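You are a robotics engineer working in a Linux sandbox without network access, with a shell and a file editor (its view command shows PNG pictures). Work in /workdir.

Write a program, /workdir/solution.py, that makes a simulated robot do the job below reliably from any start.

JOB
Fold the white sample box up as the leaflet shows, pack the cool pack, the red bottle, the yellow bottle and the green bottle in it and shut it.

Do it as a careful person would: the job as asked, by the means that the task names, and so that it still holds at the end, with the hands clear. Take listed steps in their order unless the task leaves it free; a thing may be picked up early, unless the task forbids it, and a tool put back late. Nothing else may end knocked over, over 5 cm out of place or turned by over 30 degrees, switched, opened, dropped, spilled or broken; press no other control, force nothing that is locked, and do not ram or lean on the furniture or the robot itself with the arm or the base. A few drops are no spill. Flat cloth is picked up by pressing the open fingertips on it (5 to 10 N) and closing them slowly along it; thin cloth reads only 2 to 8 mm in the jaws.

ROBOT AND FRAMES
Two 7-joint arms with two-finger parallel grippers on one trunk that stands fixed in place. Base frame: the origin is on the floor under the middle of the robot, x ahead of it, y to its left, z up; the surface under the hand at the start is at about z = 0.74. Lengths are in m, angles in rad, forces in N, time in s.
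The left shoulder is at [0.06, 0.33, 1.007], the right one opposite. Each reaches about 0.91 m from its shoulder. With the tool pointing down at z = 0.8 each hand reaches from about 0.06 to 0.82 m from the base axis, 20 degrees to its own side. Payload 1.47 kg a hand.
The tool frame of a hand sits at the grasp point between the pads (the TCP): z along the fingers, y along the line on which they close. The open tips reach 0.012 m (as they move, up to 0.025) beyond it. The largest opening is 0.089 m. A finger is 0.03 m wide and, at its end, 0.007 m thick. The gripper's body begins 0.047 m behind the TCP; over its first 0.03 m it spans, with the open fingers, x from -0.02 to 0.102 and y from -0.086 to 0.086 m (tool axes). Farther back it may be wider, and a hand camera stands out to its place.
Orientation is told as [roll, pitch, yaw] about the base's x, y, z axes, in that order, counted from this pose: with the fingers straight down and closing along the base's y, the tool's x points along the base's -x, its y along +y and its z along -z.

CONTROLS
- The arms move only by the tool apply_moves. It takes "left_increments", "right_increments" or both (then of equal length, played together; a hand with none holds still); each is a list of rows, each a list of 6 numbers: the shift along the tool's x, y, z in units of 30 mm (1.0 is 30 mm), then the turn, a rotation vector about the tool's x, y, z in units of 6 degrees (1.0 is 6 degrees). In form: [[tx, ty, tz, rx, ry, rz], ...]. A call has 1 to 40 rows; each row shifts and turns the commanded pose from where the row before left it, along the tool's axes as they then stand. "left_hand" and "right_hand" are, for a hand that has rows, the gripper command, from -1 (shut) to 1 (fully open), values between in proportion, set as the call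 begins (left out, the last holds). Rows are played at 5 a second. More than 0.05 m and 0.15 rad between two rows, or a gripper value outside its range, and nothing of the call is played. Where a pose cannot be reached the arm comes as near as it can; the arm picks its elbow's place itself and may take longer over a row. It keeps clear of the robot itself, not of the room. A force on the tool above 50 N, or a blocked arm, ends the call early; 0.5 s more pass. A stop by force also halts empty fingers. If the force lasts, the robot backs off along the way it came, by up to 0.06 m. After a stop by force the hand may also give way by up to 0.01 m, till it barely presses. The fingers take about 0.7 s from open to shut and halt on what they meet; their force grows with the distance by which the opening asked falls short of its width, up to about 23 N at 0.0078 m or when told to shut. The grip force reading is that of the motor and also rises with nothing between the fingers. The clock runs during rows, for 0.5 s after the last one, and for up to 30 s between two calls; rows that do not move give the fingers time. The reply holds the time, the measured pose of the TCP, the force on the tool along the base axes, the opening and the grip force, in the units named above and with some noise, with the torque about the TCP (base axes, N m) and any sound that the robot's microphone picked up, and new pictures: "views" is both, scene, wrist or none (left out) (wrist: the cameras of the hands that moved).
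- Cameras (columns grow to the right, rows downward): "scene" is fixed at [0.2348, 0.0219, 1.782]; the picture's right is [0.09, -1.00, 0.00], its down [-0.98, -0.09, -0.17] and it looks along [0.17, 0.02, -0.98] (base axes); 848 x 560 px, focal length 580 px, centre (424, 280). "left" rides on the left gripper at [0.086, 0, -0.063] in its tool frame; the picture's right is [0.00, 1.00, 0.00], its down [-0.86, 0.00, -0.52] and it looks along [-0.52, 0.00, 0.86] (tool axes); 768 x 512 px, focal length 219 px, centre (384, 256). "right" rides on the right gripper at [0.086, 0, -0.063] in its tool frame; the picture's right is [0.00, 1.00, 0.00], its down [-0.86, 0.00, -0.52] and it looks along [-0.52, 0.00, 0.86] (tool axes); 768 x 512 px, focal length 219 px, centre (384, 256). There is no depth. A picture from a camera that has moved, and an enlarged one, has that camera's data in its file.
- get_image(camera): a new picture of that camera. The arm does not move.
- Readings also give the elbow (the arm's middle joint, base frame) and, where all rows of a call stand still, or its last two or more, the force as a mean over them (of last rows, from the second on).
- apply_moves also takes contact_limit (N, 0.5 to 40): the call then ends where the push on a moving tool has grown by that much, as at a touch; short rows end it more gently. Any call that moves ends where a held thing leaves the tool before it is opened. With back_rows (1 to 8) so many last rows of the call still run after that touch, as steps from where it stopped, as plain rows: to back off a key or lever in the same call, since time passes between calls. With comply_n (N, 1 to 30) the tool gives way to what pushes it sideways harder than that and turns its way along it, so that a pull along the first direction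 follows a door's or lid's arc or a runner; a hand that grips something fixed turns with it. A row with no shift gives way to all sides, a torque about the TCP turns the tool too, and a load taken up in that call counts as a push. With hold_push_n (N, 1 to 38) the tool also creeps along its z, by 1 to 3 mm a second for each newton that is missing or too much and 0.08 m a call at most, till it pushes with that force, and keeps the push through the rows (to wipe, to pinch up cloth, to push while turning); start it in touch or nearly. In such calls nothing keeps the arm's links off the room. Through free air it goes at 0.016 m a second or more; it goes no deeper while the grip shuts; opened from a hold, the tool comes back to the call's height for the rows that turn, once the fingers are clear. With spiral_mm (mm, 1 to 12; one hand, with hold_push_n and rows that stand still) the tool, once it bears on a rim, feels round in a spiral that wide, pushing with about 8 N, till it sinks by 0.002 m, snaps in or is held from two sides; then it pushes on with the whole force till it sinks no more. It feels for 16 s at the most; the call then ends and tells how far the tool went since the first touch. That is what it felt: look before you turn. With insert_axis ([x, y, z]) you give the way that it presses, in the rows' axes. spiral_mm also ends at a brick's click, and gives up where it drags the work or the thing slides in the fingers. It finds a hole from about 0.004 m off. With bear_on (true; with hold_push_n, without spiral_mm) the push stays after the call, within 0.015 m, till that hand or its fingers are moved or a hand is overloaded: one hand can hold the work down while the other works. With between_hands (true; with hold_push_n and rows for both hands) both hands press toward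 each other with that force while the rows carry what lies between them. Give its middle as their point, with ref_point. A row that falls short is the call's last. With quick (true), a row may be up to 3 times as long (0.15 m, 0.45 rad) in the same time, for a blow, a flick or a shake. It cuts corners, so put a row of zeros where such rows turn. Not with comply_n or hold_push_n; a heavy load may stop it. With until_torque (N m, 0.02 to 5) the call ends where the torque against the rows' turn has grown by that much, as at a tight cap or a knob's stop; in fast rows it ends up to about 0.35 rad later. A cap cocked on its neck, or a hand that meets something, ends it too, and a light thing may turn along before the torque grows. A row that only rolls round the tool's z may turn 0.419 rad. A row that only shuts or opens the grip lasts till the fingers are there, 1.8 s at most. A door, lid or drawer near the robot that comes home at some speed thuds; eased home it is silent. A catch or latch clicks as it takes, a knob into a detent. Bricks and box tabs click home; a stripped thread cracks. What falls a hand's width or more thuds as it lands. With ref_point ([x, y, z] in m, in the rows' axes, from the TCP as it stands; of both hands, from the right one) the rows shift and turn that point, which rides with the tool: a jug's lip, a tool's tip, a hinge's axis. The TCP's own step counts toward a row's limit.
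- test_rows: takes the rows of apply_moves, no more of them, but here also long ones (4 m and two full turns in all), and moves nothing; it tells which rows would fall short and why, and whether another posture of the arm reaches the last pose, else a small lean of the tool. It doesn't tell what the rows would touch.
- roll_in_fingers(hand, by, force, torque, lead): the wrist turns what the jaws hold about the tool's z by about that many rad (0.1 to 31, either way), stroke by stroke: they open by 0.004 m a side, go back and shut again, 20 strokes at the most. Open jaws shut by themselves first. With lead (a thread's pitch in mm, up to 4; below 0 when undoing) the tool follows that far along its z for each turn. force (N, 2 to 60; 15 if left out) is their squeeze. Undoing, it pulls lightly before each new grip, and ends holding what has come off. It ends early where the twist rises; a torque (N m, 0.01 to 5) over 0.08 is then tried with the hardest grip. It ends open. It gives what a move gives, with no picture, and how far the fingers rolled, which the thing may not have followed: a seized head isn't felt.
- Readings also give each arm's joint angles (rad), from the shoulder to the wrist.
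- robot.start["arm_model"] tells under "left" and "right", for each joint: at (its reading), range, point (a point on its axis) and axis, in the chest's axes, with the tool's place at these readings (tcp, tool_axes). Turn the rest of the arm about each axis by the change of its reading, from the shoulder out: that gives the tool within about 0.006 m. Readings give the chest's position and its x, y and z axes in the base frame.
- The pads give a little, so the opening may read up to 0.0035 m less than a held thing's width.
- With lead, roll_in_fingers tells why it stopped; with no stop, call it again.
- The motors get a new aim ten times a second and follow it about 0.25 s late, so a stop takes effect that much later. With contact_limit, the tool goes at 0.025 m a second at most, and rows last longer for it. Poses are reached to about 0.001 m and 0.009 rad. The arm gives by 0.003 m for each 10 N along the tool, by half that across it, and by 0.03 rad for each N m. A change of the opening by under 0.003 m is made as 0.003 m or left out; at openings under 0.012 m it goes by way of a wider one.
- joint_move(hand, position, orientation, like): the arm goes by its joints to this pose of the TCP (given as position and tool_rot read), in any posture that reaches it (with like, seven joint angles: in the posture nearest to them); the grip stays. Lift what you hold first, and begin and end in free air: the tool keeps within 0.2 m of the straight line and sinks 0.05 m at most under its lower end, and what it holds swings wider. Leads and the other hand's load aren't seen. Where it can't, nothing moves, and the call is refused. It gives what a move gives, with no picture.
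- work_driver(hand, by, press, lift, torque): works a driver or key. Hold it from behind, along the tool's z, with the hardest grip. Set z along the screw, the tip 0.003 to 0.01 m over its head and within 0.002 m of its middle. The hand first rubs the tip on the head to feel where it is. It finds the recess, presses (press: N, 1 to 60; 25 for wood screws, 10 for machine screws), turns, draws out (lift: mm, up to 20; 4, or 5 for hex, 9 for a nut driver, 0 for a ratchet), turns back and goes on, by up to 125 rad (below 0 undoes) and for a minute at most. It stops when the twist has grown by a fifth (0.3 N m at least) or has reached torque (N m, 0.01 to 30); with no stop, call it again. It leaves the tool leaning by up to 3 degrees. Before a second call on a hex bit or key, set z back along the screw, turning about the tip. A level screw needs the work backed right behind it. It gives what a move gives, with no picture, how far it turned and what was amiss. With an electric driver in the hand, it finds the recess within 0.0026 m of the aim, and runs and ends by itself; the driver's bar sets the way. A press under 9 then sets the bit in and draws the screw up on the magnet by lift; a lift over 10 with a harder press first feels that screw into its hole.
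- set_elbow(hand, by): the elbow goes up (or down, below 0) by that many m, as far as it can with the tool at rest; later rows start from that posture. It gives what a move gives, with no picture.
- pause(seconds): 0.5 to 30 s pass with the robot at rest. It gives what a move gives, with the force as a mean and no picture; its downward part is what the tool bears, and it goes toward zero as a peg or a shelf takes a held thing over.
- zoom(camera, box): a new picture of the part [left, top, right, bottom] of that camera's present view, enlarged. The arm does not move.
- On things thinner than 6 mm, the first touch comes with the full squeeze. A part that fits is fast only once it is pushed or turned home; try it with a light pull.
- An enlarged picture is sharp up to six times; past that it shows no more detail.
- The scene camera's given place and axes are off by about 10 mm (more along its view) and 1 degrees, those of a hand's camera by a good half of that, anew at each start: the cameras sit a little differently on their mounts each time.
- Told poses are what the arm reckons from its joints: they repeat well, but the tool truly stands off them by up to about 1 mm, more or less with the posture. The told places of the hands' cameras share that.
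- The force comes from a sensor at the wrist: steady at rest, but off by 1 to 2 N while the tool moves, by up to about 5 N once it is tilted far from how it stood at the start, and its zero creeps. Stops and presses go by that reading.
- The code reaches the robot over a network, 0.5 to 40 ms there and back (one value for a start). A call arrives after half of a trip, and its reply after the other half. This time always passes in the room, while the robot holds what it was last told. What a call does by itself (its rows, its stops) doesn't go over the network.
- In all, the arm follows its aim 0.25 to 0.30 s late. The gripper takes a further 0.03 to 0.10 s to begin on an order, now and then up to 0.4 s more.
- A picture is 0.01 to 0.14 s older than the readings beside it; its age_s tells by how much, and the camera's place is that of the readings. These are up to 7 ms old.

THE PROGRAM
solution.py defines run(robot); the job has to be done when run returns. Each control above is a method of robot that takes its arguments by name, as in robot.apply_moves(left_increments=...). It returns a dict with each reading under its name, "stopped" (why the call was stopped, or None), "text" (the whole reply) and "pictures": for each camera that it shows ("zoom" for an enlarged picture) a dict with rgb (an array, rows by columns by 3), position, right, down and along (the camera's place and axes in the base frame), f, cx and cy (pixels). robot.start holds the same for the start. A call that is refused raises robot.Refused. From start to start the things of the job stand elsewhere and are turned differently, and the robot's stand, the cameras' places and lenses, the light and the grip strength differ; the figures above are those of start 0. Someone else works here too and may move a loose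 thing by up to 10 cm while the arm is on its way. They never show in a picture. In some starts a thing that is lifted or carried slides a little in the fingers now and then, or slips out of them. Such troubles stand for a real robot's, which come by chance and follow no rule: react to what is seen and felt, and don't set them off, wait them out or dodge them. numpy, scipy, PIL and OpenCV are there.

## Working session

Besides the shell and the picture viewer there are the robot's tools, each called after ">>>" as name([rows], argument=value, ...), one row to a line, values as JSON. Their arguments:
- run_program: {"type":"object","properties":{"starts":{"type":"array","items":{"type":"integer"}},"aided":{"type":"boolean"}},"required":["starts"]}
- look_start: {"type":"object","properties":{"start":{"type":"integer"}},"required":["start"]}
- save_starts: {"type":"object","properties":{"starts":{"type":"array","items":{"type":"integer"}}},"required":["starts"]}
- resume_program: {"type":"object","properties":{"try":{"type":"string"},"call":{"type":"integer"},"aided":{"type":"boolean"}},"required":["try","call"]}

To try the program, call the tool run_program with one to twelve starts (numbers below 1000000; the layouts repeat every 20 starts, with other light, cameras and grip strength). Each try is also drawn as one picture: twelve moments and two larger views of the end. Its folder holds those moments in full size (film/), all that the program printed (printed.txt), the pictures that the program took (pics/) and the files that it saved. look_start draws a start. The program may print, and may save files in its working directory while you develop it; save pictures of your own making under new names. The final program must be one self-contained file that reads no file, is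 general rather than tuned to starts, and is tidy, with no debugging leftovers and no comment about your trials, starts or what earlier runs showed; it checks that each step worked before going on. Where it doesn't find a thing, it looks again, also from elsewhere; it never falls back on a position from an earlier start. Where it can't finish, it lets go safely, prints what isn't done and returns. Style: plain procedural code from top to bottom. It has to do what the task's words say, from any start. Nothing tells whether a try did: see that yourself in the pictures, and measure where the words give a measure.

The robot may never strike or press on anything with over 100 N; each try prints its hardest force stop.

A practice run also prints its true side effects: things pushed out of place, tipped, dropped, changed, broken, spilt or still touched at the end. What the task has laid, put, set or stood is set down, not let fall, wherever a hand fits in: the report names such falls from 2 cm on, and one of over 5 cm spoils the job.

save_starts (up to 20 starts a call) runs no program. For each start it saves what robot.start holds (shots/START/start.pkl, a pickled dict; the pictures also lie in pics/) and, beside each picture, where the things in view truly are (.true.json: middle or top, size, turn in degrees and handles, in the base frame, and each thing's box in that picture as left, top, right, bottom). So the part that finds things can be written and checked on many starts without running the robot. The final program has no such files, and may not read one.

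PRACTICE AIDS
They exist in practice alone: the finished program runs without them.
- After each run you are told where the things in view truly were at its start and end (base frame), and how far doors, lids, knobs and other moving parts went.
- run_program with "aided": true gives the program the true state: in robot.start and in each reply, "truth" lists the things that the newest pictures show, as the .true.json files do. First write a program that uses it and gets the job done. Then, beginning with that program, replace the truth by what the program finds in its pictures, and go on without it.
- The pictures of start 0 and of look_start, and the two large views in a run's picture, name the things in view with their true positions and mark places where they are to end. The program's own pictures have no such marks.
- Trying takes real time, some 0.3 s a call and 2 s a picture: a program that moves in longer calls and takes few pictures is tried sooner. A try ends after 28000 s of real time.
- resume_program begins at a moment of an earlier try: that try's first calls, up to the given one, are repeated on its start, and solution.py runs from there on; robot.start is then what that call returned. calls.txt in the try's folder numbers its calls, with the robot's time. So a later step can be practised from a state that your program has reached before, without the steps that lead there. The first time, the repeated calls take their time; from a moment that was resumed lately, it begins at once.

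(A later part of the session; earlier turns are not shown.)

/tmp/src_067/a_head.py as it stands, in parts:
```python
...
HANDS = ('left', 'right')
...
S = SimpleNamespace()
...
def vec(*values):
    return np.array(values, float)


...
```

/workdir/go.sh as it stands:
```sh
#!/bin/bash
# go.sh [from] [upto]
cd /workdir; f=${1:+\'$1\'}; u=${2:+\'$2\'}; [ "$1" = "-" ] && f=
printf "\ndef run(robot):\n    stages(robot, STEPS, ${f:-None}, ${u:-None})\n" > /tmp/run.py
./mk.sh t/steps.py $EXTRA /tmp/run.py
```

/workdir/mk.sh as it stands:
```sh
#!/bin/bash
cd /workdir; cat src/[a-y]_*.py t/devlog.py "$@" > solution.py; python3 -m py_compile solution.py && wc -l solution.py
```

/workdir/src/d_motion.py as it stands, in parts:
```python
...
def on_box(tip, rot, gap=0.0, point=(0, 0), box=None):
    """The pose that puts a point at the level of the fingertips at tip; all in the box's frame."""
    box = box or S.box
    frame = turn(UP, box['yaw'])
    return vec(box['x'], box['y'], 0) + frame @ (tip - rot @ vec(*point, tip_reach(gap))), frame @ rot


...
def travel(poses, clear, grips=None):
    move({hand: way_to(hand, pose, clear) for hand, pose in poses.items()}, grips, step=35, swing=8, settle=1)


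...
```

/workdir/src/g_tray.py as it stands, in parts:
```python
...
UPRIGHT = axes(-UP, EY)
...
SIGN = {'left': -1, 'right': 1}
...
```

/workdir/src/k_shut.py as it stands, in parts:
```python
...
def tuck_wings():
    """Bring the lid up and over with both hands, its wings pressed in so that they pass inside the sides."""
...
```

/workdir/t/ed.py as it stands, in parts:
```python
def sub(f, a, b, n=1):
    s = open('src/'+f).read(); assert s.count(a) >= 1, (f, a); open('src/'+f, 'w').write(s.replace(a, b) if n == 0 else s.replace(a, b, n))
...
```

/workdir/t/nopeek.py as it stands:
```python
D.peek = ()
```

```bash
cd /workdir; cat src/f_*.py src/g_*.py
```

```text
# ---------------------------------------------------------------- making room to work

CELL = 5
MAP_X, MAP_Y = np.arange(100, 1000, CELL), np.arange(-450, 750, CELL)
OUTLINE = RIMS[0][::8] * (1, 1, 0)


def map_table(views):
    """Find the table's near edge, and for each cell of the table how far it is from other things."""
    cells = np.stack(np.meshgrid(MAP_X, MAP_Y, 4.0, indexing='ij'), -1)[:, :, 0]
    votes, sights = np.zeros((2,) + cells.shape[:2])
    for view in views:
        light = cv2.GaussianBlur(view.light, (0, 0), 0.9)
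        slope = np.sqrt(sum(cv2.Sobel(light, -1, *order) ** 2 for order in ((1, 0), (0, 1))).mean(2)) / 8
        sharp = slope - cv2.blur(np.minimum(slope, 0.03), (15, 15)) > max(0.009, 2.5 * np.percentile(slope, 25))
        pixels = project(view, cells)
        edge = sample(cv2.dilate(sharp.astype(np.float32), np.ones((3, 3))), pixels) > 0.3
        weight = (sample(view.clear, pixels) > 0.99) * unit(camera(view)[0] - cells)[..., 2] ** 3
        votes += weight * ndimage.binary_dilation(edge)
        sights += weight
    blank = np.zeros(sights.shape, np.uint8)
    for panel in PANELS.values():
        corners = box_point(np.c_[panel[3], np.zeros(len(panel[3]))])[:, :2] - (MAP_X[0], MAP_Y[0])
        cv2.fillConvexPoly(blank, np.round(corners[:, ::-1] / CELL).astype(np.int32), 1)
    blank = ndimage.distance_transform_edt(1 - blank) < 4.5
    things = (votes > 0.45 * sights) & ~blank
    ahead = (MAP_Y > -250) & (MAP_Y < 550)
    lines = things[:, ahead].sum(1) > 0.7 * (~blank[:, ahead]).sum(1)
    S.edge = MAP_X[lines & (MAP_X < min(400, box_point(MIDDLE)[0] - 80))].max(initial=MAP_X[0]) - CELL
    things[MAP_X < S.edge + 20] = False
    labels, _ = ndimage.label(things)
    things &= np.bincount(labels.ravel())[labels] > 150
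    things = ndimage.binary_fill_holes(ndimage.binary_closing(things, np.ones((7, 7))))
    S.room = CELL * (ndimage.distance_transform_edt(~things) - ndimage.distance_transform_edt(things) + 1)


def placed(places, points):
    """Where points of the box lie for each of many places (x, y, yaw)."""
    x, y, yaw = np.moveaxis(np.asarray(places), -1, 0)[..., None]
    return (x + cos(yaw) * points[:, 0] - sin(yaw) * points[:, 1],
            y + sin(yaw) * points[:, 0] + cos(yaw) * points[:, 1])


def crowding(places, points):
    """How badly these points of the box come near other things or the robot."""
    x, y = placed(places, points)
    room = ndimage.map_coordinates(S.room, [(x - MAP_X[0]) / CELL, (y - MAP_Y[0]) / CELL], order=1, mode='nearest')
    return (np.maximum(0, 25 - np.minimum(room, x - 150).min(-1)) / 8) ** 2


def reaches(hand, places, points):
    """How far these points of the box lie from a shoulder, seen from above."""
    x, y = placed(places, np.array(points))
    return np.hypot(x - S.arms[hand].points[0, 0], y - S.arms[hand].points[0, 1])


def awkwardness(places, site):
    """How ill these places suit the work. A site tells the place that suits the arms best, the room
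    that the work takes, the left hand's nearest points and the right hand's farthest."""
    x, y, yaw = np.moveaxis(places, -1, 0)
    return (crowding(places, site.room) + ((x - site.best[0]) / 50) ** 2 + ((y - site.best[1]) / 50) ** 2
            + (wrap(yaw - site.best[2]) / 7) ** 2 + (np.maximum(0, S.edge + 110 - x) / 8) ** 2
            + (np.maximum(0, 225 - reaches('left', places, site.near).min(-1)) / 8) ** 2
            + (np.maximum(0, reaches('right', places, site.far).max(-1) - 690) / 8) ** 2)


def best_place(site):
    places = site.best + np.mgrid[-100:101:5, -80:121:5, -16:17:2].reshape(3, -1).T
    return places[np.argmin(awkwardness(places, site))]


def place_of(box):
    return vec(box['x'], box['y'], box['yaw'])


def box_at(place):
    return {**S.box, 'x': place[0], 'y': place[1], 'yaw': place[2]}


def plan_drag(goal):
    """Places that take the flat blank to the goal, clear of other things."""
    middles = np.moveaxis(np.mgrid[250:730:15, 40:520:15, -180:180:5], 0, -1).astype(float)
    places = np.stack([part[..., 0] for part in placed(middles, -MIDDLE[None])] + [middles[..., 2]], -1)
    overhang = np.maximum(0, S.edge + 170 - middles[..., 0]) / 20
    cost = (1 + 3 * crowding(places, OUTLINE) + overhang ** 2).ravel()
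    nodes = np.arange(cost.size).reshape(places.shape[:3])
    links = []
    for step in np.mgrid[-1:2, -1:2, -1:2].reshape(3, -1).T[:13]:
        a, b = nodes[1:-1, 1:-1].ravel(), np.roll(nodes, step, (0, 1, 2))[1:-1, 1:-1].ravel()
        links.append((np.linalg.norm(step) * (cost[a] + cost[b]), a, b))
    length, a, b = (np.concatenate(part) for part in zip(*links))
    places = places.reshape(-1, 3)
    first, last = (np.argmin(np.hypot(*(places - end)[:, :2].T) + 3 * abs(wrap(places[:, 2] - end[2])))
                   for end in (place_of(S.box), goal))
    before = dijkstra(sparse.csr_matrix((length, (a, b)), (cost.size,) * 2), False, last, True)[1]
    route = [first]
    while before[route[-1]] >= 0:
        route.append(before[route[-1]])
    path = np.vstack([place_of(S.box), places[route[1:-1]], goal])
    path[:, 2] = np.unwrap(path[:, 2], period=360)
    path[1:-1] = (path[:-2] + path[1:-1] + path[2:]) / 3
    return path


def drag(path):
    """Press the left hand's open fingers on a wing or a side and slide the blank along the path,
    as far as that hold allows."""
    def pressing(place, spot, by=np.zeros(3)):
        return on_box(spot + by, axes(-UP, -np.sign(spot[0]) * EX), OPEN, box=box_at(place))

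    def lasts(spot):
        for count, place in enumerate(path):
            position, rot = pose = pressing(place, spot)
            if (not 250 < np.linalg.norm((position - S.arms['left'].points[0])[:2]) < 680
                    or abs(roll_of('left', pose)) > 150 or position[0] - 50 * abs(rot[0, 1]) < S.edge + 15):
                return count
        return len(path)

    wings, sides = ([vec(s * x, y, CARD + 0.4) for s in (-1, 1)] for x, y in ((111, 178), (118, 0)))
    spot = max(wings, key=lasts)
    if lasts(spot) < min(4, len(path)) and S.box.get('right side', 0) < 5:
        spot = max(wings + sides, key=lasts)
    path = path[:lasts(spot)]
    if len(path) < 2:
        raise Trouble('the blank is out of reach')
    travel({'left': pressing(path[0], spot, UP * 130)}, 150)
    seen = spot_blank(snap('left'))
    if seen and apart(seen, S.box) > 20:
        return
    go('left', pressing(path[0], spot, UP * 35), OPEN)
    lower('left', pressing(path[0], spot, UP * 6))
    rest = force('left')[2]
    go('left', pressing(path[0], spot, -give('left') @ UP * 18), step=3, settle=2)
    load = 18
    for k in range(1, len(path), 6):
        load += np.clip(0.6 * (18 - force('left')[2] + rest), -4, 4)
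        by = -give('left') @ UP * load
        go('left', [pressing(place, spot, by) for place in path[k:k + 6]], step=14, swing=4.5, settle=2)
        S.box = box_at(path[k:k + 6][-1])
    go('left', shifted('left', UP * 60))


TRAY_SITE = SimpleNamespace(
    best=vec(450, 240, -62), near=[(-146, -100)], far=[(20, -40), (115, 30)],
    room=np.vstack([OUTLINE, [(165, -30, 0), (165, 30, 0), (150, -110, 0), (20, -200, 0)]]))


def well_placed(site, slack):
    now, best = awkwardness(np.array([place_of(S.box), best_place(site)]), site)
    return now < best + slack


def place_blank(look, slack):
    """Slide the blank to where both hands can work on it, unless it lies well enough."""
    for count in range(8):
        if well_placed(TRAY_SITE, slack + 0.5 * count):
            return
        travel({'right': parked('right')}, 150)
        drag(plan_drag(best_place(TRAY_SITE)))
        look()
    raise Trouble('the blank could not be slid into place')


def lay_out():
    """Find the blank and what lies around it, slide it into place and set the cameras right by it."""
    def look():
        return find_blank(box_point(MIDDLE) if S.box else S.aim['left'][0])

    swing_to('right', parked('right'))
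    swing_to('left', lookout('left', S.aim['left'][0], 320))
    grip('right', 0, 0)
    S.box = spot_blank(S.views[0])
    views = [look(), snap('right')]
    travel({'right': lookout('right', vec(560, -60), 340)}, 200)
    views.append(snap('right'))
    travel({'right': parked('right')}, 200)
    travel({'left': lookout('left', vec(640, 330), 340)}, 200)
    map_table(S.views + views + [snap('left')])
    work(lambda: place_blank(look, 0.8), look, lambda: well_placed(TRAY_SITE, 5))
    calibrate()


# ---------------------------------------------------------------- steps 2 to 5: the tray

UPRIGHT = axes(-UP, EY)
HOLDING = {'left': axes(vec(0.12, 0, -1), EY), 'right': axes(vec(-0.22, 0.3, -1), EY)}
SIGN = {'left': -1, 'right': 1}


def stands_out(rot, way):
    """How far the shut fingers stand out from their middle in this direction."""
    return 15 * abs(way @ rot[:, 0]) + 7 * abs(way @ rot[:, 1])


def bear_down(hand, rest, load):
    """Correct a pressing hand's aim till it pushes straight down with this load."""
    for _ in range(5):
        miss = force(hand) - rest - UP * load
        if np.linalg.norm(miss) < 3.5:
            return
        go(hand, shifted(hand, give(hand, 0.4 if load > 25 else 1) @ miss), settle=2)


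def hold_base(hand, spot, load, worker_tip):
    """Press the base down with one hand, the other waiting above worker_tip."""
    rot = HOLDING[hand]
    tip = vec(*spot, CARD + 0.4 + 0.9 * stands_out(rot, UP))
    place_blank(overview, 6)
    hover(lambda: {hand: on_box(tip + UP * 60, rot), other(hand): on_box(worker_tip + UP * 65, UPRIGHT)},
          dict(left=0, right=0))
    lower(hand, on_box(tip + UP * 8, rot))
    rest = force(hand)
    go(hand, [on_box(tip, rot), on_box(tip - give(hand) @ UP * min(load, 25), rot)], step=4, settle=2)
    bear_down(hand, rest, load)
    S.eased = on_box(tip + UP, rot)
    check_place(HANDS)


def free_base(hand):
    go(hand, S.eased, step=6)
    go(hand, shifted(hand, UP * 70))


def pry_side(hand):
    """Push a finger against the cut edge of a flat side and lift that edge by friction."""
    out, width, push = EX * SIGN[hand], 43, 12
    edge = out * (96.5 + width + 7) + UP * 0.4
    lower(hand, on_box(edge + out * 6 + UP * 5, UPRIGHT))
    rest, yields = force(hand), give(hand)
    go(hand, [on_box(edge + out * d - yields @ UP * 4, UPRIGHT) for d in (6, -3.5)], step=3, settle=2)
    for _ in range(6):
        miss = force(hand) - rest - out * push - UP * 2.5
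        if fingertips(hand)[2] > 2:
            return
        if fingertips(hand)[2] < -0.4:
            miss[2] = max(miss[2], 0)
        if abs(miss @ out) < 1.8 and abs(miss[2]) < 2.5:
            break
        go(hand, shifted(hand, -out * 2.5 if miss @ out < 3 - push else yields @ miss), settle=2)
    start = aimed_tips(hand) + yields @ (force(hand) - rest)
    for angles in (np.arange(2.5, 13, 2.5), np.arange(15, 46, 2.5)):
        path = []
        for angle in angles:
            radial, rising = out * cos(angle) + UP * sin(angle), UP * cos(angle) - out * sin(angle)
            lead = yields @ (rising * 4.5 * min(1, angle / 13) - radial * push)
            path.append(on_box(start + width * (radial - out) - 1.5 * (rising - UP) + lead, UPRIGHT))
        go(hand, path, step=10, settle=2)
        start = start + 0.7 * yields @ radial * np.clip((force(hand) - rest) @ radial - push, -4, 4)
    tips = fingertips(hand)
    go(hand, [on_box(tip, UPRIGHT) for tip in (tips + out * 8, edge + out * 5 + UP * tips[2])], step=10)


def fold_side(hand):
    """Fold a side up, and far enough over that it stays up."""
    name, out = hand + ' side', EX * SIGN[hand]
    crease = out * 96.5 + UP * 1.5

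    def pushing(angle):
        if angle < 90:
            tip = out * (43 * cos(angle) + 1.5 * sin(angle)) + UP * min(36, 43 * sin(angle) - 9)
        else:
            tip = out * (36 * cos(angle) + 1.5 * sin(angle)) + UP * (36 * sin(angle) - 1.5 * cos(angle))
        return on_box(crease + tip + out * 7, UPRIGHT)

    hold_base(other(hand), (-55 if hand == 'right' else 30, 15), 30, out * 153)
    if S.box.get(name, 0) < 12:
        pry_side(hand)
    lower(hand, on_box(out * 153 + UP * 3, UPRIGHT))
    go(hand, [pushing(a) for a in (*range(15, 91, 5), *np.linspace(100, 154, 8))], step=12, settle=2)
    go(hand, [pushing(a) for a in np.linspace(154, 90, 5)]
       + [on_box(crease + out * 36 + UP * z, UPRIGHT) for z in (39, 70)], step=15)
    free_base(other(hand))
    S.box[name] = 75


def fold_sides():
    for hand in ('right', 'left'):
        folds = {hand + ' side': (0, 110), hand + ' front ear': (-20, 5), hand + ' back ear': (-20, 5)}
        work(lambda: fold_side(hand), lambda: overview(folds), lambda: S.box[hand + ' side'] > 55)


def sweep_ear(hand, end, start):
    """With the box held, swing an ear in: end is -1 for the front, 1 for the back."""
    s = SIGN[hand]

    def pushing(angle, off=0):
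        along, inward = cos(angle) * end * EY - sin(angle) * s * EX, -sin(angle) * end * EY - cos(angle) * s * EX
        tip = vec(96.5 * s, 65.8 * end, 7) + 34 * along - inward * (1.5 + off + stands_out(UPRIGHT, inward))
        return on_box(tip, UPRIGHT)

    position, rot = pushing(0, start)
    go(hand, (position + UP * 60, rot), 0)
    lower(hand, (position, rot))
    go(hand, [pushing(a) for a in range(0, 171, 10)], step=12, settle=2)
    go(hand, [pushing(a) for a in range(150, 69, -20)] + [(pushing(70)[0] + UP * 70, rot)])


def fold_front_ear(hand):
    hold_base(other(hand), (-45 if hand == 'right' else 25, 25), 20, vec(146 * SIGN[hand], -100, 7))
    sweep_ear(hand, -1, 33)
    free_base(other(hand))
    S.box[hand + ' front ear'] = 88


def fold_front_ears():
    for hand in HANDS:
        folds = {hand + ' front ear': (0, 120), hand + ' side': (35, 100)}
        work(lambda: fold_front_ear(hand), lambda: overview(folds), lambda: S.box[hand + ' front ear'] > 62)


def side_pinch(pitch=0, x=0, z=0):
    """The left hand's hold on the left side, with the blank's front pitched up."""
    pivot, tilt = vec(0, 115, 0), turn(EX, -pitch)
    return on_box(pivot + tilt @ (vec(x - 96.5, 12, z + 5) - pivot), tilt @ UPRIGHT, CARD)


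def take_side():
    """Set the left side upright with the left hand and pinch it. Give the force reading from before."""
    hover(lambda: dict(left=side_pinch(z=65), right=on_box(vec(135, -30, 70), UPRIGHT)), dict(left=50, right=0))
    lower('left', side_pinch(x=-3.5, z=1))
    rest = force('left')
    go('left', side_pinch(x=1, z=1), settle=2)
    for gap in (24, 13):
        grip('left', gap, 2)
    go('left', side_pinch(z=0.5), 0, settle=2)
    if not 0.5 < opening('left') < 6:
        raise Trouble('the left side is not in the fingers')
    S.box['left side'] = 90
    return rest


def press_side(rest):
    """Press the blank down by the pinched side, hard enough that it does not turn when it is pushed."""
    go('left', shifted('left', -give('left') @ UP * 22), step=3, settle=2)
    bear_down('left', rest * UP + force('left') * (1, 1, 0), 28)


def raise_front(rest):
    """Tip the blank up by its left side, get a finger under the front wall and raise that."""
    def finger(y, z, lean=0):
        return on_box(vec(20, y, z), axes(vec(0, sin(lean), -cos(lean)), EX))

    def under(pitch, angle, lean, depth):
        pivot = vec(0, 115, 0)
        _, y, z = pivot + turn(EX, -pitch) @ (vec(0, -69 - 90.3 * cos(angle), 90.3 * sin(angle)) - pivot)
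        half = 13 + 0.3 * max(0, depth - 33)
        return finger(y - half * cos(lean) + depth * sin(lean), z - half * sin(lean) - depth * cos(lean), lean)

    lower('right', on_box(vec(135, -30, 32), UPRIGHT))
    go('right', on_box(vec(103, -30, 32), UPRIGHT), step=8, settle=2)
    go('right', [on_box(vec(115, -30, z), UPRIGHT) for z in (32, 80)] + [finger(-185, 70, 30)])
    lower('right', finger(-178, 8, 30))
    go('left', side_pinch(11), step=6, swing=3, settle=2)
    go('right', under(11, 0, 30, 43), step=8, settle=2)
    pitches = (9.5, 8, 6.5, 5, 3.5, 2, 0)
    move(dict(left=[side_pinch(p) for p in pitches],
              right=[under(p, 35 * (1 - p / 11), 30, 43) for p in pitches]), step=5, settle=2)
    press_side(rest)
    go('right', [under(0, *stage) for stage in ((42, 25, 40), (50, 18, 34), (58, 10, 28), (66, 0, 20),
                                                (74, 0, 18), (82, 0, 18))] + [finger(-77.5, 75)],
       step=8, swing=4.5, settle=2)
    S.box.update({'front': 87, 'top': 6, 'inner': 5, 'right side': 75})
    if not track(HANDS, {'front': (0, 95)}) or S.box['front'] < 70:
        raise Trouble('the front wall did not come up')
    go('right', [finger(-110, 66), finger(-160, 50)], step=15)


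def roll_front():
    """Roll the raised wall over the ears and down inside with one finger of the right hand. Its other
    finger keeps the right side upright, and in the end the two grip that side."""
    span = 80

    def finger(y, z, side=97, push=(0, 0)):
        tilt = np.degrees(np.arcsin(max(0, z - 30) / span))
        middle = vec(side - span / 2 * cos(tilt), y, z - span / 2 * sin(tilt)) + yields @ vec(0, *push)
        return on_box(middle, axes(vec(-sin(tilt), 0, -cos(tilt)), EY), span)

    def over(angle, radius, side):
        return finger(-84 + radius * sin(angle) - 1.5 * cos(angle), 44.7 + radius * cos(angle) + 1.5 * sin(angle),
                      side, (4 * cos(angle), -5 * sin(angle)))

    def inside(angle, radius, side, push):
        return finger(-48.5 + radius * cos(angle) + 1.5 * sin(angle), 46 - radius * sin(angle), side, push)

    yields, creased = give('right'), S.box['top'] > 25
    go('right', finger(-172, 50, 113), span, settle=2)
    yields = give('right')
    go('right', [finger(-85.5 - 90.3 * cos(a), min(90.3 * sin(a) - 17, 46 if creased else 90), 113)
                 for a in range(40, 91, 10)], step=10, settle=2)
    stages = ((42, 14), (42, 27), (42, 40)) if creased else ((10, 32), (20, 34), (30, 37), (40, 40))
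    go('right', [over(*stage, 113) for stage in stages], step=8, settle=2)
    go('right', [over(*stage, 97) for stage in ((45, 41.5), (50, 43), (60, 46))] + [finger(-20, 63, 97, (1, -5))],
       step=8, settle=2)
    rest = force('right')
    for pose in [finger(y, z, 97, (-1, -4)) for y, z in ((-22, 55), (-25, 50), (-26, 46))] + [
            inside(15, 27, 98, (-2, -4)), inside(30, 30, 98, (-3, -5)),
            inside(42, 32, 136.5, (-4, -5)), inside(57, 35, 136.5, (-4, -4))]:
        go('right', pose, step=5, settle=2)
        if force('right')[2] - rest[2] > 14:
            raise Trouble('the inner wall does not go down inside')
    go('right', on_box(vec(96.5, -26, 8), UPRIGHT, CARD), 0, step=2, settle=4)
    if not 0.5 < opening('right') < 8:
        raise Trouble('the right side is not in the fingers')
    S.box.update({'front': 88, 'top': 94, 'inner': 43, 'right side': 90, 'left front ear': 90, 'right front ear': 90})
    S.box.update(zip('xy', box_point(-5 * EY)))


def front_pinch(hand, z=9, pitch=0, box=None):
    """A hand's hold on the front wall, with the box's back pitched up."""
    pivot, tilt = vec(0, -70.5, 0), turn(EX, pitch)
    tip = pivot + tilt @ (vec(50 * SIGN[hand], -65.6, z) - pivot)
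    return on_box(tip, tilt @ axes(-UP, EX * SIGN[hand]), 9, box=box)


def leave_front(hand):
    grip(hand, 30, 2)
    go(hand, shifted(hand, UP * 66))


def squeeze_front():
    """Pinch the inner wall flat against the ears with the left hand."""
    travel({'left': front_pinch('left', 80)}, 70, {'left': 82})
    if track(HANDS, {'front': (35, 95), 'inner': (0, 100)}) and S.box['front'] < 65:
        raise Trouble('the front wall sprang back')
    go('left', front_pinch('left', 80))
    lower('left', front_pinch('left', 11.5))
    go('left', front_pinch('left', 10), 36, settle=2)
    for _ in range(6):
        go('left', front_pinch('left', 8), 0, settle=5)
        if 6 < opening('left') < 11.5:
            leave_front('left')
            S.box.update(front=90, top=78, inner=101)
            return
        grip('left', opening('left') + 6)
    raise Trouble('the front wall does not close up')


def seat_front(x):
    """Press the front wall's top, so that its tabs snap into their slots."""
    def pressing(z, load=0):
        return on_box(vec(x, -65.6, z) - give('right') @ UP * load, axes(-UP, EX))

    hover(lambda: {'right': pressing(75)}, {'right': 0})
    go('right', pressing(75))
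    lower('right', pressing(52))
    go('right', pressing(46.2, 22), step=3, settle=2)
    go('right', [pressing(48), pressing(60)], step=6)


def lock_front():
    place_blank(overview, 6)
    rest = take_side()
    if S.box.get('front', 0) < 25:
        raise_front(rest)
    else:
        press_side(rest)
        travel({'right': on_box(vec(60, -172, 60), axes(-UP, vec(1, 1, 0)))}, 110)
    roll_front()
    grip('left', 30)
    go('left', shifted('left', vec(-10, 0, 60)))
    squeeze_front()
    go('left', shifted('left', vec(-60, 0, 50)))
    grip('right', 20)
    go('right', shifted('right', UP * 70))
    for x in (30, 0, 55):
        if S.clicks < 2:
            seat_front(x)
    if S.clicks < 2:
        raise Trouble('the tabs did not click home')


def fold_front():
    """Raise the front wall and roll it over till both its tabs have clicked."""
    def look():
        if S.clicks < 2:
            overview({'front': (0, 95), 'top': (0, 100), 'inner': (0, 105), 'left side': (55, 95),
                      'right side': (55, 95)})

    S.clicks = 0
    work(lock_front, look, lambda: S.clicks >= 2)
    S.locked = {'front': 89.5, 'top': 84, 'inner': 95, 'left side': 89, 'right side': 89,
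                'left front ear': 90, 'right front ear': 90}
    S.box.update(S.locked)
```

```bash
cd /workdir; cat src/h_*.py src/i_*.py src/j_*.py
```

```text
# ---------------------------------------------------------------- steps 6 to 8: the back and the lid

LID_SITE = SimpleNamespace(
    best=vec(430, 220, -92), near=[(-50, -65), (-140, -60)], far=[(-12, 2), (-54, -70), (62, 90)],
    room=np.vstack([OUTLINE[OUTLINE[:, 1] > 110], [(x, y, 0) for x in (-135, 135) for y in (-70, 0, 60, 100)]]))


def take_front(hand, z=9):
    hover(lambda: {hand: front_pinch(hand, 72)}, {hand: 40})
    go(hand, front_pinch(hand, 72))
    lower(hand, front_pinch(hand, z))
    grip(hand, 0)
    if not 6 < opening(hand) < 13:
        raise Trouble('the front wall is not in the fingers')


def stand_by(hand, box=None):
    travel({hand: on_box(vec(150 * SIGN[hand], 50, 100), UPRIGHT, box=box)}, 90, {hand: 0})


def place_tray():
    """Slide the tray by its front wall to where both hands reach the lid, unless it lies well enough."""
    if well_placed(LID_SITE, 5):
        return
    goal = best_place(LID_SITE)
    travel({'right': watching('right', 200)}, 90)
    take_front('left', 26)
    way = goal - place_of(S.box)
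    move(dict(left=[front_pinch('left', 27, box=box_at(goal - share * way)) for share in np.linspace(0.8, 0, 5)],
              right=on_box(vec(150, 50, 200), UPRIGHT, box=box_at(goal))), step=12, swing=3.5, settle=2)
    S.box = box_at(goal)
    leave_front('left')
    overview()


def fold_back_ear(hand):
    """With the other hand on the front wall, swing a back ear in."""
    place_tray()
    stand_by(hand)
    take_front(other(hand))
    travel({hand: on_box(vec(135 * SIGN[hand], 85, 80), UPRIGHT)}, 80)
    check_place(HANDS)
    sweep_ear(hand, 1, 27)
    leave_front(other(hand))
    S.box[hand + ' back ear'] = 88


def fold_back_ears():
    for hand in ('right', 'left'):
        name = hand + ' back ear'
        work(lambda: fold_back_ear(hand), lambda: overview({name: (0, 120)}), lambda: S.box[name] > 70)


def wing_pinch(hand, angle=0, back=0):
    """A hand's hold on a wing of the upright lid, folded by angle, or a pose so far back from that."""
    s = SIGN[hand]
    rot, fold = axes(vec(-s * sin(15), 0, -cos(15)), -s * EX), turn(UP, -s * angle)
    return on_box(vec(92 * s, 69, 130) + fold @ (21 * s * EX - back * rot[:, 2]), fold @ rot, CARD)


def flap_pinch(angle=0, back=0):
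    """The left hand's hold on the flap of the upright lid."""
    rot, fold = axes(vec(sin(50), 0, -cos(50)), -UP), turn(EX, angle)
    return on_box(vec(0, 69, 172.8) + fold @ (vec(-60, 0, 19) - back * rot[:, 2]), fold @ rot, CARD)


def pinch_card(hand, pose, name):
    lower(hand, pose)
    grip(hand, 0)
    if not 0.5 < opening(hand) < 6:
        raise Trouble(f'the {name} is not in the fingers')


def raise_back():
    """Get a finger under the left wing, tipping the tray forward if the lid lies flat, and raise the
    back wall by the lid."""
    def open_at(x, y, z):
        return on_box(vec(-x, y, z), axes(vec(sin(40), 0, -cos(40)), EX), OPEN)

    def under(angle, x=125):
        return open_at(x - 35 * (1 - cos(wing)), 24.6 + 140 * cos(angle),
                       max(11.5, 140 * sin(angle) - 9.6 - (138.5 - x) * 1.19))

    wing = S.box.get('left wing', 0)
    stand_by('left')
    take_front('right')
    travel({'left': open_at(160, 164.6, 80)}, 90, {'left': OPEN})
    lower('left', open_at(155, 164.6, 12))
    pitches = (11, 8, 5, 2, 0) if S.box.get('back', 0) < 15 else (0,) * 5
    go('right', front_pinch('right', pitch=pitches[0]), step=6, swing=3, settle=2)
    go('left', under(0), step=8, settle=2)
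    move(dict(left=[under(a) for a in (15, 18, 21, 24)], right=[front_pinch('right', pitch=p) for p in pitches[1:]]),
         step=6, settle=2)
    go('right', shifted('right', -give('right') @ UP * 5))
    go('left', [under(35, 124), under(48, 121), under(60, 119), wing_pinch('left', wing)], step=12, swing=4, settle=2)
    pinch_card('left', wing_pinch('left', wing), 'left wing')
    S.box.update(back=84, lid=6)
    leave_front('right')


def crease(hand, hold, name, most, rest):
    """Fold what the hand holds well over, and ease it back to where it stays by itself."""
    go(hand, [hold(angle) for angle in np.linspace(S.box.get(name, 0), most, 12)[1:]], swing=5.5, settle=2)
    go(hand, [hold(angle) for angle in np.linspace(most, rest, 5)[1:]], settle=2)
    S.box[name] = rest


def fold_wings_and_flap():
    """Stand the lid upright by its wings, fold these and the flap in, and let the lid lean back."""
    place_tray()
    raise_back()
    wing, flap = S.box.get('right wing', 0), S.box.get('flap', 0)
    go('right', [on_box(vec(150, -30, 190), UPRIGHT), wing_pinch('right', wing, 70)], 50)
    pinch_card('right', wing_pinch('right', wing), 'right wing')
    for hand in ('right', 'left'):
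        crease(hand, lambda angle: wing_pinch(hand, angle), hand + ' wing', 105, 50)
    grip('left', 40, 1)
    go('left', [wing_pinch('left', 50, 90), flap_pinch(flap, 80)])
    pinch_card('left', flap_pinch(flap), 'flap')
    crease('left', flap_pinch, 'flap', 108, 55)
    grip('left', 30, 1)
    go('left', [flap_pinch(55, 80), on_box(vec(-140, -60, 150), axes(-UP, vec(-1, 0.3, 0)))])
    away = wing_pinch('right', 50, 90)
    take_front('left')
    grip('right', 50, 2)
    go('right', away, step=15)
    leave_front('left')
    S.box.update(back=41, lid=0)


def fold_lid():
    parts = ('left wing', 'right wing', 'flap')
    folds = {'back': (0, 70), 'lid': (-10, 20), **{name: (0, 70) for name in parts}}
    work(fold_wings_and_flap, lambda: overview(folds), lambda: all(S.box[name] > 30 for name in ('back',) + parts))


# ---------------------------------------------------------------- finding what is to be packed

def make_item(tint, body, rounding, length):
    """A rounded block of this tint (logarithms of red, green and blue) with a cap that makes up its length."""
    return SimpleNamespace(tint=np.array(tint), half=np.array(body) / 2, rounding=rounding, length=length,
                           cap=(length - body[0]) / 2)


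ITEMS = {'cool pack': make_item((-0.67, 0.08, 0.59), (99, 46.5, 19), 5.5, 99),
         'red bottle': make_item((0.68, -0.31, -0.37), (64.3, 30, 30), 5.3, 83),
         'yellow bottle': make_item((0.42, 0.29, -0.71), (64.3, 30, 30), 5.3, 83),
         'green bottle': make_item((-0.32, 0.38, -0.06), (64.3, 30, 30), 5.3, 83)}
AROUND = np.array([toward(angle)[:2] for angle in range(0, 360, 10)])


def patches(view, tint):
    """The outlines of a view's patches of this tint, drawn half way up their edges."""
    rgb = cv2.GaussianBlur(view.rgb.astype(np.float32), (0, 0), 0.6) + 8
    colour = np.log(rgb / np.median(rgb[view.clear > 0.5], 0))
    colour -= colour.mean(2, keepdims=True)
    share = colour @ tint / (tint @ tint)
    amiss = np.linalg.norm(colour - share[..., None] * tint, axis=2) / np.linalg.norm(tint)
    contrast = np.exp(tint) - np.exp(tint).mean()
    for level in (0.5, 0.7):
        labels, _ = ndimage.label(ndimage.binary_opening((share > level) & (amiss < 0.3 * share + 0.08)))
        for index, window in enumerate(ndimage.find_objects(labels), 1):
            window = tuple(slice(max(0, part.start - 8), part.stop + 8) for part in window)
            core = labels[window] == index
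            if not 40 < core.sum() < 40000:
                continue
            away = ndimage.distance_transform_edt(~core)
            strength = rgb[window] / np.median(rgb[window][(away > 3) & (away < 8)], 0) @ contrast
            excess = np.where(away < 3, strength - 0.5 * ndimage.maximum_filter(strength * core, 5), -1)
            fine = cv2.resize(excess, None, fx=3, fy=3) > 0
            fine &= cv2.resize(away, None, fx=3, fy=3) < 2.4
            if fine.any():
                corners = cv2.convexHull(np.argwhere(fine)[:, ::-1].astype(np.float32))[:, 0]
                yield (corners + 0.5) / 3 + (window[1].start, window[0].start)


def fit_item(view, outline, kind, expected, foot=5):
    """The place of a thing of this kind whose coloured body has this outline in the view."""
    eye, rot = camera(view)
    reach = AROUND @ (outline - view.centre).T
    usable = sample(view.clear, outline[reach.argmax(1)]) > 0.5
    planes = unit(np.c_[AROUND, -reach.max(1) / view.f][usable]) @ rot.T
    flat = on_plane(view, outline, foot + kind.half[2])[:, :2].astype(np.float32)
    middle, sides, yaw = cv2.minAreaRect(flat)
    if usable.mean() < 0.6 or not 1.3 < max(sides) / kind.half[0] < 3.6 or not 1.2 < min(sides) / kind.half[1] < 5:
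        return None

    def misses(place):
        local = planes @ turn(UP, place[3])
        centre = planes @ (place[:3] + UP * kind.half[2] - eye)
        body = centre - kind.cap * local[:, 0] + abs(local) @ (kind.half - kind.rounding) + kind.rounding
        neck = centre + local[:, 0] * (kind.half[0] - kind.cap + 5) + 9 * np.hypot(*local[:, 1:].T)
        most = np.maximum(body, neck) if kind.cap else body
        return np.r_[np.maximum(body, 0) + np.minimum(most, 0), (place[2] - foot) * pixel / 4]

    pixel = np.linalg.norm(vec(*middle, foot) - eye) / view.f
    yaw += 90 * (sides[0] < sides[1])
    fits = [least_squares(misses, [*(middle + kind.cap * toward(way)[:2]), foot, way], loss='soft_l1', f_scale=pixel)
            for way in (yaw, yaw + 180)]
    things = [SimpleNamespace(at=fit.x[:3], yaw=wrap(fit.x[3]), miss=abs(fit.fun).mean() / pixel) for fit in fits]
    return max(things, key=lambda thing: cap_evidence(view, kind, thing) - 0.02 * thing.miss + (
        expected is not None and np.linalg.norm((thing.at - expected.at)[:2]) < 12 and cos(thing.yaw - expected.yaw) > 0))


def cap_evidence(view, kind, thing):
    """How strongly the place of a bottle's cap is lined along the bottle."""
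    grid = np.mgrid[32:41:1.0, -15:15.1:1.0].reshape(2, -1).T
    top = np.c_[grid, 15 + np.sqrt(np.maximum(0, 121 - grid[:, 1] ** 2))]
    light = sample(view.light.min(2), project(view, thing.at + top @ turn(UP, thing.yaw).T)).reshape(9, -1)
    return bool(kind.cap) * np.median(abs(np.diff(light, axis=1)).mean(1))


def spot_item(view, name, expected=None):
    """The thing of this name, where the view shows it, or None."""
    kind = ITEMS[name]
    things = [fit_item(view, outline, kind, expected) for outline in patches(view, kind.tint)]
    things = [thing for thing in things if thing and thing.miss < 1.2 and -35 < thing.at[2] < 45
              and np.linalg.norm(thing.at - view.position) < 480]
    return min(things, key=lambda thing: thing.miss + abs(thing.at[2] - 5) / 30, default=None)


# ---------------------------------------------------------------- packing

BOARD = 8


def on_tray(points):
    return (points - (S.box['x'], S.box['y'], 0)) @ box_axes()


def note_items(view, names=ITEMS):
    """Update where these things lie from a view; give the names of those that it shows."""
    seen = {name: thing for name in names for thing in [spot_item(view, name, S.laid.get(name))] if thing}
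    for thing in seen.values():
        inside = (abs(on_tray(thing.at)[:2]) < (96, 66)).all()
        if thing.at[2] < 14:
            thing.at[2] = CARD if inside else BOARD if thing.at[2] > 3 else 0
    S.things.update(seen)
    return list(seen)


def look_for(name, near=None):
    spots = [vec(490, -120), box_point(0 * UP), vec(380, -270), vec(630, -100), vec(400, 30), vec(600, -280)]
    for spot in ([] if near is None else [near]) + spots:
        fly('right', lookout('right', spot, 300), OPEN)
        if name in note_items(snap('right')):
            return
    raise Trouble(f'the {name} is not to be seen')


def footprint(name):
    thing, kind = S.things[name], ITEMS[name]
    corners = vec(kind.length / 2, kind.half[1], 0) * [(1, 1, 0), (1, -1, 0), (-1, 1, 0), (-1, -1, 0)]
    return thing.at + corners @ turn(UP, thing.yaw).T


def holding(hold, side):
    return axes(side * sin(hold.lean) - UP * cos(hold.lean), side)


def grasp(name, hold, height=0):
    """The pose that takes a thing in this hold, or one so high above that."""
    thing = S.things[name]
    side = toward(thing.yaw + 90 * hold.by_ends)
    rot = holding(hold, side * np.sign(side @ hold.side))
    return thing.at + UP * (height + hold.low) - rot[:, 2] * tip_reach(hold.width), rot


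def finger_room(name, hold):
    """How far the open fingers stay from the other things, and the whole hand from the box."""
    position, rot = grasp(name, hold)
    fingers = position + np.array([(x, s * (hold.gap / 2 + 3.5), 15) for s in (-1, 1) for x in (-13, 0, 13)]) @ rot.T
    room = [abs((abs(on_tray(fingers)[:, :2]) - (96.5, 65.5)).max(1)).min() - 4]
    for neighbour, thing in S.things.items():
        if neighbour != name:
            local = (fingers - thing.at) @ turn(UP, thing.yaw)
            room.append((abs(local[:, :2]) - (ITEMS[neighbour].length / 2, ITEMS[neighbour].half[1])).max(1).min())
    rims = placed_rims(S.box)[0]
    room += [np.linalg.norm(rims - position - UP * height - rot @ middle, axis=1).min() - radius for height in (0, 50)
             for middle, radius in ((CAMERA, 20), (vec(0, -55, -35), 12), (vec(0, 55, -35), 12))]
    return min(room) - 3.5


def choose_hold(name):
    """A bottle is taken by its ends where there is room, so that it can be laid close to the others.
    In a hold across, the hand leans, so that it reaches the far end of the box."""
    thing, kind = S.things[name], ITEMS[name]
    holds = [SimpleNamespace(by_ends=by_ends, width=width, gap=min(OPEN, width + spare), lean=lean, low=low,
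                             side=toward(thing.yaw + 90 * by_ends + flip))
             for by_ends, width, lean, low in ((True, kind.length, 0, 4.5), (False, 2 * kind.half[1], 17, 6.5))
             for spare in (20, 8) for flip in (0, 180) if width < OPEN - 4]
    holds.sort(key=lambda hold: abs(roll_of('right', grasp(name, hold))) / 40
               - 10 * min(finger_room(name, hold), 2) - 10 * hold.by_ends - hold.gap / 100)
    for hold in holds:
        if all(posture_for('right', grasp(name, hold, height)) is not None for height in (0, 55)):
            return hold
    raise Trouble(f'the {name} is out of reach')


def held(hold):
    return -5 < opening('right') - hold.width < 4


def pick(name):
    """Take hold of a thing, once it has been seen to lie still from close by, and give the hold."""
    for count in range(6):
        if name not in S.things:
            look_for(name)
        hold, before = choose_hold(name), S.things[name]
        fly('right', grasp(name, hold, 53), hold.gap)
        view = snap('right')
        if not note_items(view, [name]):
            look_for(name, before.at)
        elif (np.linalg.norm((S.things[name].at - before.at)[:2]) < 12
              and abs(sin(S.things[name].yaw - before.yaw)) < 0.2 and finger_room(name, hold) > -count):
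            break
        else:
            note_items(view)
    else:
        raise Trouble(f'the {name} does not stay in sight')
    go('right', grasp(name, hold, 35), settle=2)
    if not go('right', grasp(name, hold), step=20, settle=2, touch=4):
        raise Trouble(f'the fingers do not get round the {name}')
    grip('right', 0)
    if not held(hold):
        raise Trouble(f'the {name} is not in the fingers')
    S.load = True
    return hold


def carry(name, hold, path):
    if not (go('right', path, step=22, swing=6, settle=1, carrying=True) and held(hold)):
        S.things[name].at = S.aim['right'][0] * (1, 1, 0)
        raise Trouble(f'the {name} slipped out of the fingers')


def free_edge(name):
    """Things are packed from left to right: where the room for this one begins."""
    earlier = list(ITEMS)[:list(ITEMS).index(name)]
    return on_tray(footprint(earlier[-1]))[:, 0].max() + 4 if earlier else -77


def put(name, hold):
    """Carry the held thing low, lift it over the side wall with room for it to slide in the fingers,
    and set it down in its place."""
    half, edge = ITEMS[name].half[1], free_edge(name)
    x = min(edge + (0 if hold.by_ends or edge < -70 else 6), 84 - 2 * half) + half
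    rot = holding(hold, -EX if hold.by_ends else EY)

    def over(x, height):
        return on_box(vec(x, 2, height + hold.low), rot, hold.width)

    position, taken = S.aim['right']
    stops = [over(135 + half, 48)] if on_tray(position)[0] > 135 + half else []
    stops += [over(110 + half, 66), over(max(x, 70 - half), 66)] if on_tray(position)[0] > 96 else [over(x, 66)]
    stops.append(over(x, 50))
    carry(name, hold, (vec(*position[:2], max(position[2] + 20, stops[0][0][2])), taken))
    carry(name, hold, way_to('right', stops[0], 0)[1:3] + stops)
    before = S.box
    if track(['right']) and apart(before, S.box) < 8:
        S.box = before
    for x in (x, x + 6):
        carry(name, hold, way_to('right', over(x, 50), 45 if apart(before, S.box) < 8 else 70))
        go('right', over(x, CARD), step=20, settle=2, touch=3, carrying=True)
        if fingertips('right')[2] < CARD + hold.low + 17:
            break
    grip('right', hold.width + 6)
    S.load = False
    go('right', shifted('right', UP * 62), step=15)
    yaw = S.things[name].yaw + heading(S.aim['right'][1][:, 0]) - heading(taken[:, 0])
    S.things[name] = S.laid[name] = SimpleNamespace(at=box_point(vec(x, 2, CARD)), yaw=wrap(yaw))


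def pack_item(name):
    place_tray()
    aside = on_box(vec(-230, 0, 170), axes(-UP, vec(-1, 1, 0)))
    if distance(S.aim['left'], aside)[0] > 30:
        fly('left', aside, 32, 110)
    put(name, pick(name))


def look_in(name):
    """Look into the box from above, and around it if this thing is not to be seen from there."""
    travel({'right': on_box(vec(0, -60, 130), axes(vec(0, 0.2, -1), EY))}, 90, {'right': OPEN})
    if not track(['right']):
        overview(hands=['right'])
    if name not in note_items(snap('right')):
        look_for(name, S.things[name].at if name in S.things else None)


def packed(name, limit=86):
    """Whether a thing lies flat in the box, clear of the lid's wings and flap, and left of limit."""
    if name not in S.things:
        return False
    x, y, z = on_tray(footprint(name)).T
    return z.max() < 12 and -86 < x.min() and x.max() < min(limit, 86) and -55 < y.min() and y.max() < 66


def pack():
    """Pack the things in their order, then put right any that has shifted since."""
    for name in ITEMS:
        limit = free_edge(name) + 2 * ITEMS[name].half[1] + 14
        work(lambda: pack_item(name), lambda: look_in(name), lambda: packed(name, limit), 6)
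    for name in ITEMS:
        if not packed(name):
            work(lambda: pack_item(name), lambda: look_in(name), lambda: packed(name))
```

```bash
cd /workdir; cat src/k_*.py src/y_*.py; cat t/ed.py; python3 -m pyflakes --version
```

```text
# ---------------------------------------------------------------- step 9: shutting the box

def lid_point(back, lid, along, inward, x=0):
    """A point so far along the lid from its crease and so far in from it."""
    return vec(x, 69 + 43 * cos(back) + along * cos(back + lid) - inward * sin(back + lid),
               1.5 + 43 * sin(back) + along * sin(back + lid) + inward * cos(back + lid))


def wing_push(hand, back, lid, wing, twist=35, off=0):
    """The half open fingers behind a wing: one presses it in, the other lies on the lid's edge."""
    s, gap = SIGN[hand], 32
    rot = turn(EY, 35 * s) @ axes(-UP, vec(sin(twist) * s, cos(twist), 0))
    rear = np.sign(rot[1, 1])
    normal = lid_point(back, lid, 0, 1) - lid_point(back, lid, 0, 0)
    inward = -rear * gap * normal @ rot[:, 1] - max(0, 30 * normal @ rot[:, 0]) - 1.5 if twist == 35 else 17
    x = 89.4 + (inward * cos(wing) + 1.5) / sin(wing) + 7 * max(0, sin(twist - wing)) + off
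    return on_box(lid_point(back, lid, 100, inward, s * x), rot, gap, (-15, -rear * gap / 2))


def push_wings(stages, **how):
    move({hand: [wing_push(hand, *stage) for stage in stages] for hand in HANDS}, settle=2, **how)


def tuck_wings():
    """Bring the lid up and over with both hands, its wings pressed in so that they pass inside the sides."""
    def above():
        poses = {hand: wing_push(hand, 45, 0, 50, 90, 45) for hand in HANDS}
        return {hand: (position + UP * 60, rot) for hand, (position, rot) in poses.items()}

    hover(above, dict(left=32, right=32), 150)
    push_wings([(45, 0, 50, 90, 35), (24, 0, 50, 90, 30)])
    rest = {hand: force(hand) for hand in HANDS}
    push_wings([(24, 0, 50, 90), (35, 0, 50, 90), (48, 2, 50, 90), (60, 4, 52, 90), (72, 5, 54, 90),
                (83, 7, 56, 90)], step=12)
    push_wings([(84, 7, 65, 78), (85, 7, 75, 64), (86, 8, 86, 50), (87, 8, 97)], step=8, swing=4.5)
    for angles in ((12, 20, 28, 36), (44, 52, 58), (64, 69)):
        push_wings([(90, lid, 97) for lid in angles], step=8)
        if any(force(hand)[2] - rest[hand][2] > 20 for hand in HANDS):
            raise Trouble('a wing has landed on a side')
    push_wings([(90, 69, 97, 35, 5)], step=4)
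    S.box.update({'back': 85, 'lid': 68, 'left wing': 87, 'right wing': 87})
    S.box.update(zip('xy', box_point(-5 * EY)))
    track(HANDS, {'lid': (55, 80)})


def straddle(slope, back=0, up=0):
    """The left hand's open fingers astride the lid's crease: one behind the box, one on the lid."""
    gap, rot = 80, turn(EX, -slope - 7) @ axes(-UP, -EX)
    height = 44.5 + (1.5 - 1.5 * sin(slope) - gap * sin(7)) / cos(slope)
    return on_box(vec(0, 70.5 + back, height + up), rot, gap, (0, np.sign(rot[1, 1]) * gap / 2))


def tuck_flap():
    """With the left hand backing the box, press the flap in and the lid down till the flap is behind the wall."""
    def finger(tip):
        return on_box(tip + 12 * EX, turn(EY, 15) @ turn(EX, 15) @ axes(-UP, -EY), point=(-15, 0))

    def on_flap(slope, angle):
        return finger(lid_point(90, 90 - slope, 128.3 + 21.5 * cos(angle) + 1.5 * sin(angle),
                                21.5 * sin(angle) - 1.5 * cos(angle)) + 3.5 * EY)

    go('left', [shifted('left', vec(-10, 0, 40)), straddle(21, 15, 40)])
    go('left', straddle(21, 15, 12), 80, settle=2)
    go('left', [straddle(21, 15), straddle(21, 0.5)], step=4, settle=2)
    go('right', [shifted('right', vec(30, 0, 40)), on_box(vec(165, -70, 110), axes(-UP, vec(-1, 0.3, 0))),
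                 on_box(vec(130, -95, 110), axes(-UP, vec(-0.3, -1, 0))),
                 finger(vec(0, -95, 100))], 0, settle=1)
    track(HANDS, {'lid': (55, 80), 'flap': (45, 70)})
    lower('right', finger(vec(0, -92, 72)))
    move(dict(left=straddle(21, 0.5), right=[finger(vec(0, -78, 72))] + [on_flap(22, a) for a in (80, 92, 105)]),
         step=4, settle=2)
    for slopes in ((20, 18), (16, 14), (13, 11.5)):
        move(dict(left=[straddle(slope, 0.5, -2.5) for slope in slopes],
                  right=[on_flap(slope, 105) for slope in slopes]), step=4, settle=2)
    go('right', [finger(vec(0, -70, 52)), finger(vec(0, -80, 85))], step=10)
    go('left', [shifted('left', vec(*by)) for by in ((0, 4, 12), (0, 29, 62), (-200, 29, 130))])
    S.box.update(back=87, lid=80, flap=92)


def press_lid():
    """Press the lid's front down till it is flush."""
    def pressing(z):
        return on_box(vec(0, -43, z + 1.8), turn(EY, 15) @ axes(-UP, -EY))

    travel({'right': pressing(95)}, 90, {'right': 0})
    track(['right'], {'lid': (65, 95)})
    go('right', pressing(46.5), step=20, settle=2, touch=12)
    height = fingertips('right')[2]
    go('right', pressing(100), step=10)
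    if height > 53:
        raise Trouble('the lid does not go down')
    S.box.update(back=87, lid=92, flap=87)


def close_lid():
    if S.box['lid'] < 50:
        place_tray()
        tuck_wings()
    if S.box['back'] + S.box['lid'] < 169:
        tuck_flap()
    press_lid()


def shut():
    work(close_lid, lambda: overview({'back': (30, 92), 'lid': (-5, 98)}), lambda: S.box['back'] + S.box['lid'] > 175)


# ---------------------------------------------------------------- the job

JOB = (('laying the blank out', lay_out),
       ('folding the sides up', fold_sides),
       ('folding the front ears in', fold_front_ears),
       ('raising the front wall and locking it', fold_front),
       ('folding the back ears in', fold_back_ears),
       ('raising the back wall and folding the wings and the flap in', fold_lid),
       ('packing the cool pack and the bottles', pack),
       ('shutting the box', shut))


def begin(robot):
    S.robot, S.last, S.clicks, S.load = robot, robot.start, 0, False
    S.box, S.locked, S.things, S.laid = None, {}, {}, {}
    S.mounts, S.mount_doubt = {(hand, k): 0.0 for hand in HANDS for k in range(6)}, 5
    S.arms = {hand: read_arm(robot.start, hand) for hand in HANDS}
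    S.aim = {hand: read_pose(robot.start, hand) for hand in HANDS}
    S.views = [make_view(robot.start, hand) for hand in HANDS]


def run(robot):
    begin(robot)
    for count, (_, step) in enumerate(JOB):
        try:
            step()
        except (Trouble, robot.Refused) as trouble:
            print(f'Stopped, since {trouble}. Not done:', '; '.join(words for words, _ in JOB[count:]))
            with suppress(Trouble, robot.Refused):
                let_go()
            return
    print('The box is folded, packed and shut.')
def sub(f, a, b, n=1):
    s = open('src/'+f).read(); assert s.count(a) >= 1, (f, a); open('src/'+f, 'w').write(s.replace(a, b) if n == 0 else s.replace(a, b, n))
def block(f, a, b, new):
    s = open('src/'+f).read(); i = s.index(a); j = s.index(b, i) if b else len(s); open('src/'+f, 'w').write(s[:i]+new+s[j:])
python3.13: No module named pyflakes
```

```bash
cd /workdir; python3 - <<'E'
import sys; sys.path.insert(0,'t')
from ed import *
sub('k_shut.py', """        tuck_wings()
    if S.box['back']""", """        tuck_wings()
    else:
        travel({hand: on_box(vec(160 * SIGN[hand], 0, 110), UPRIGHT) for hand in HANDS}, 110)
    if S.box['back']""")
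sub('k_shut.py', "rest[hand][2] > 20", "rest[hand][2] > 14")
E
EXTRA=t/nopeek.py ./go.sh -
```

```text
1946 solution.py
```

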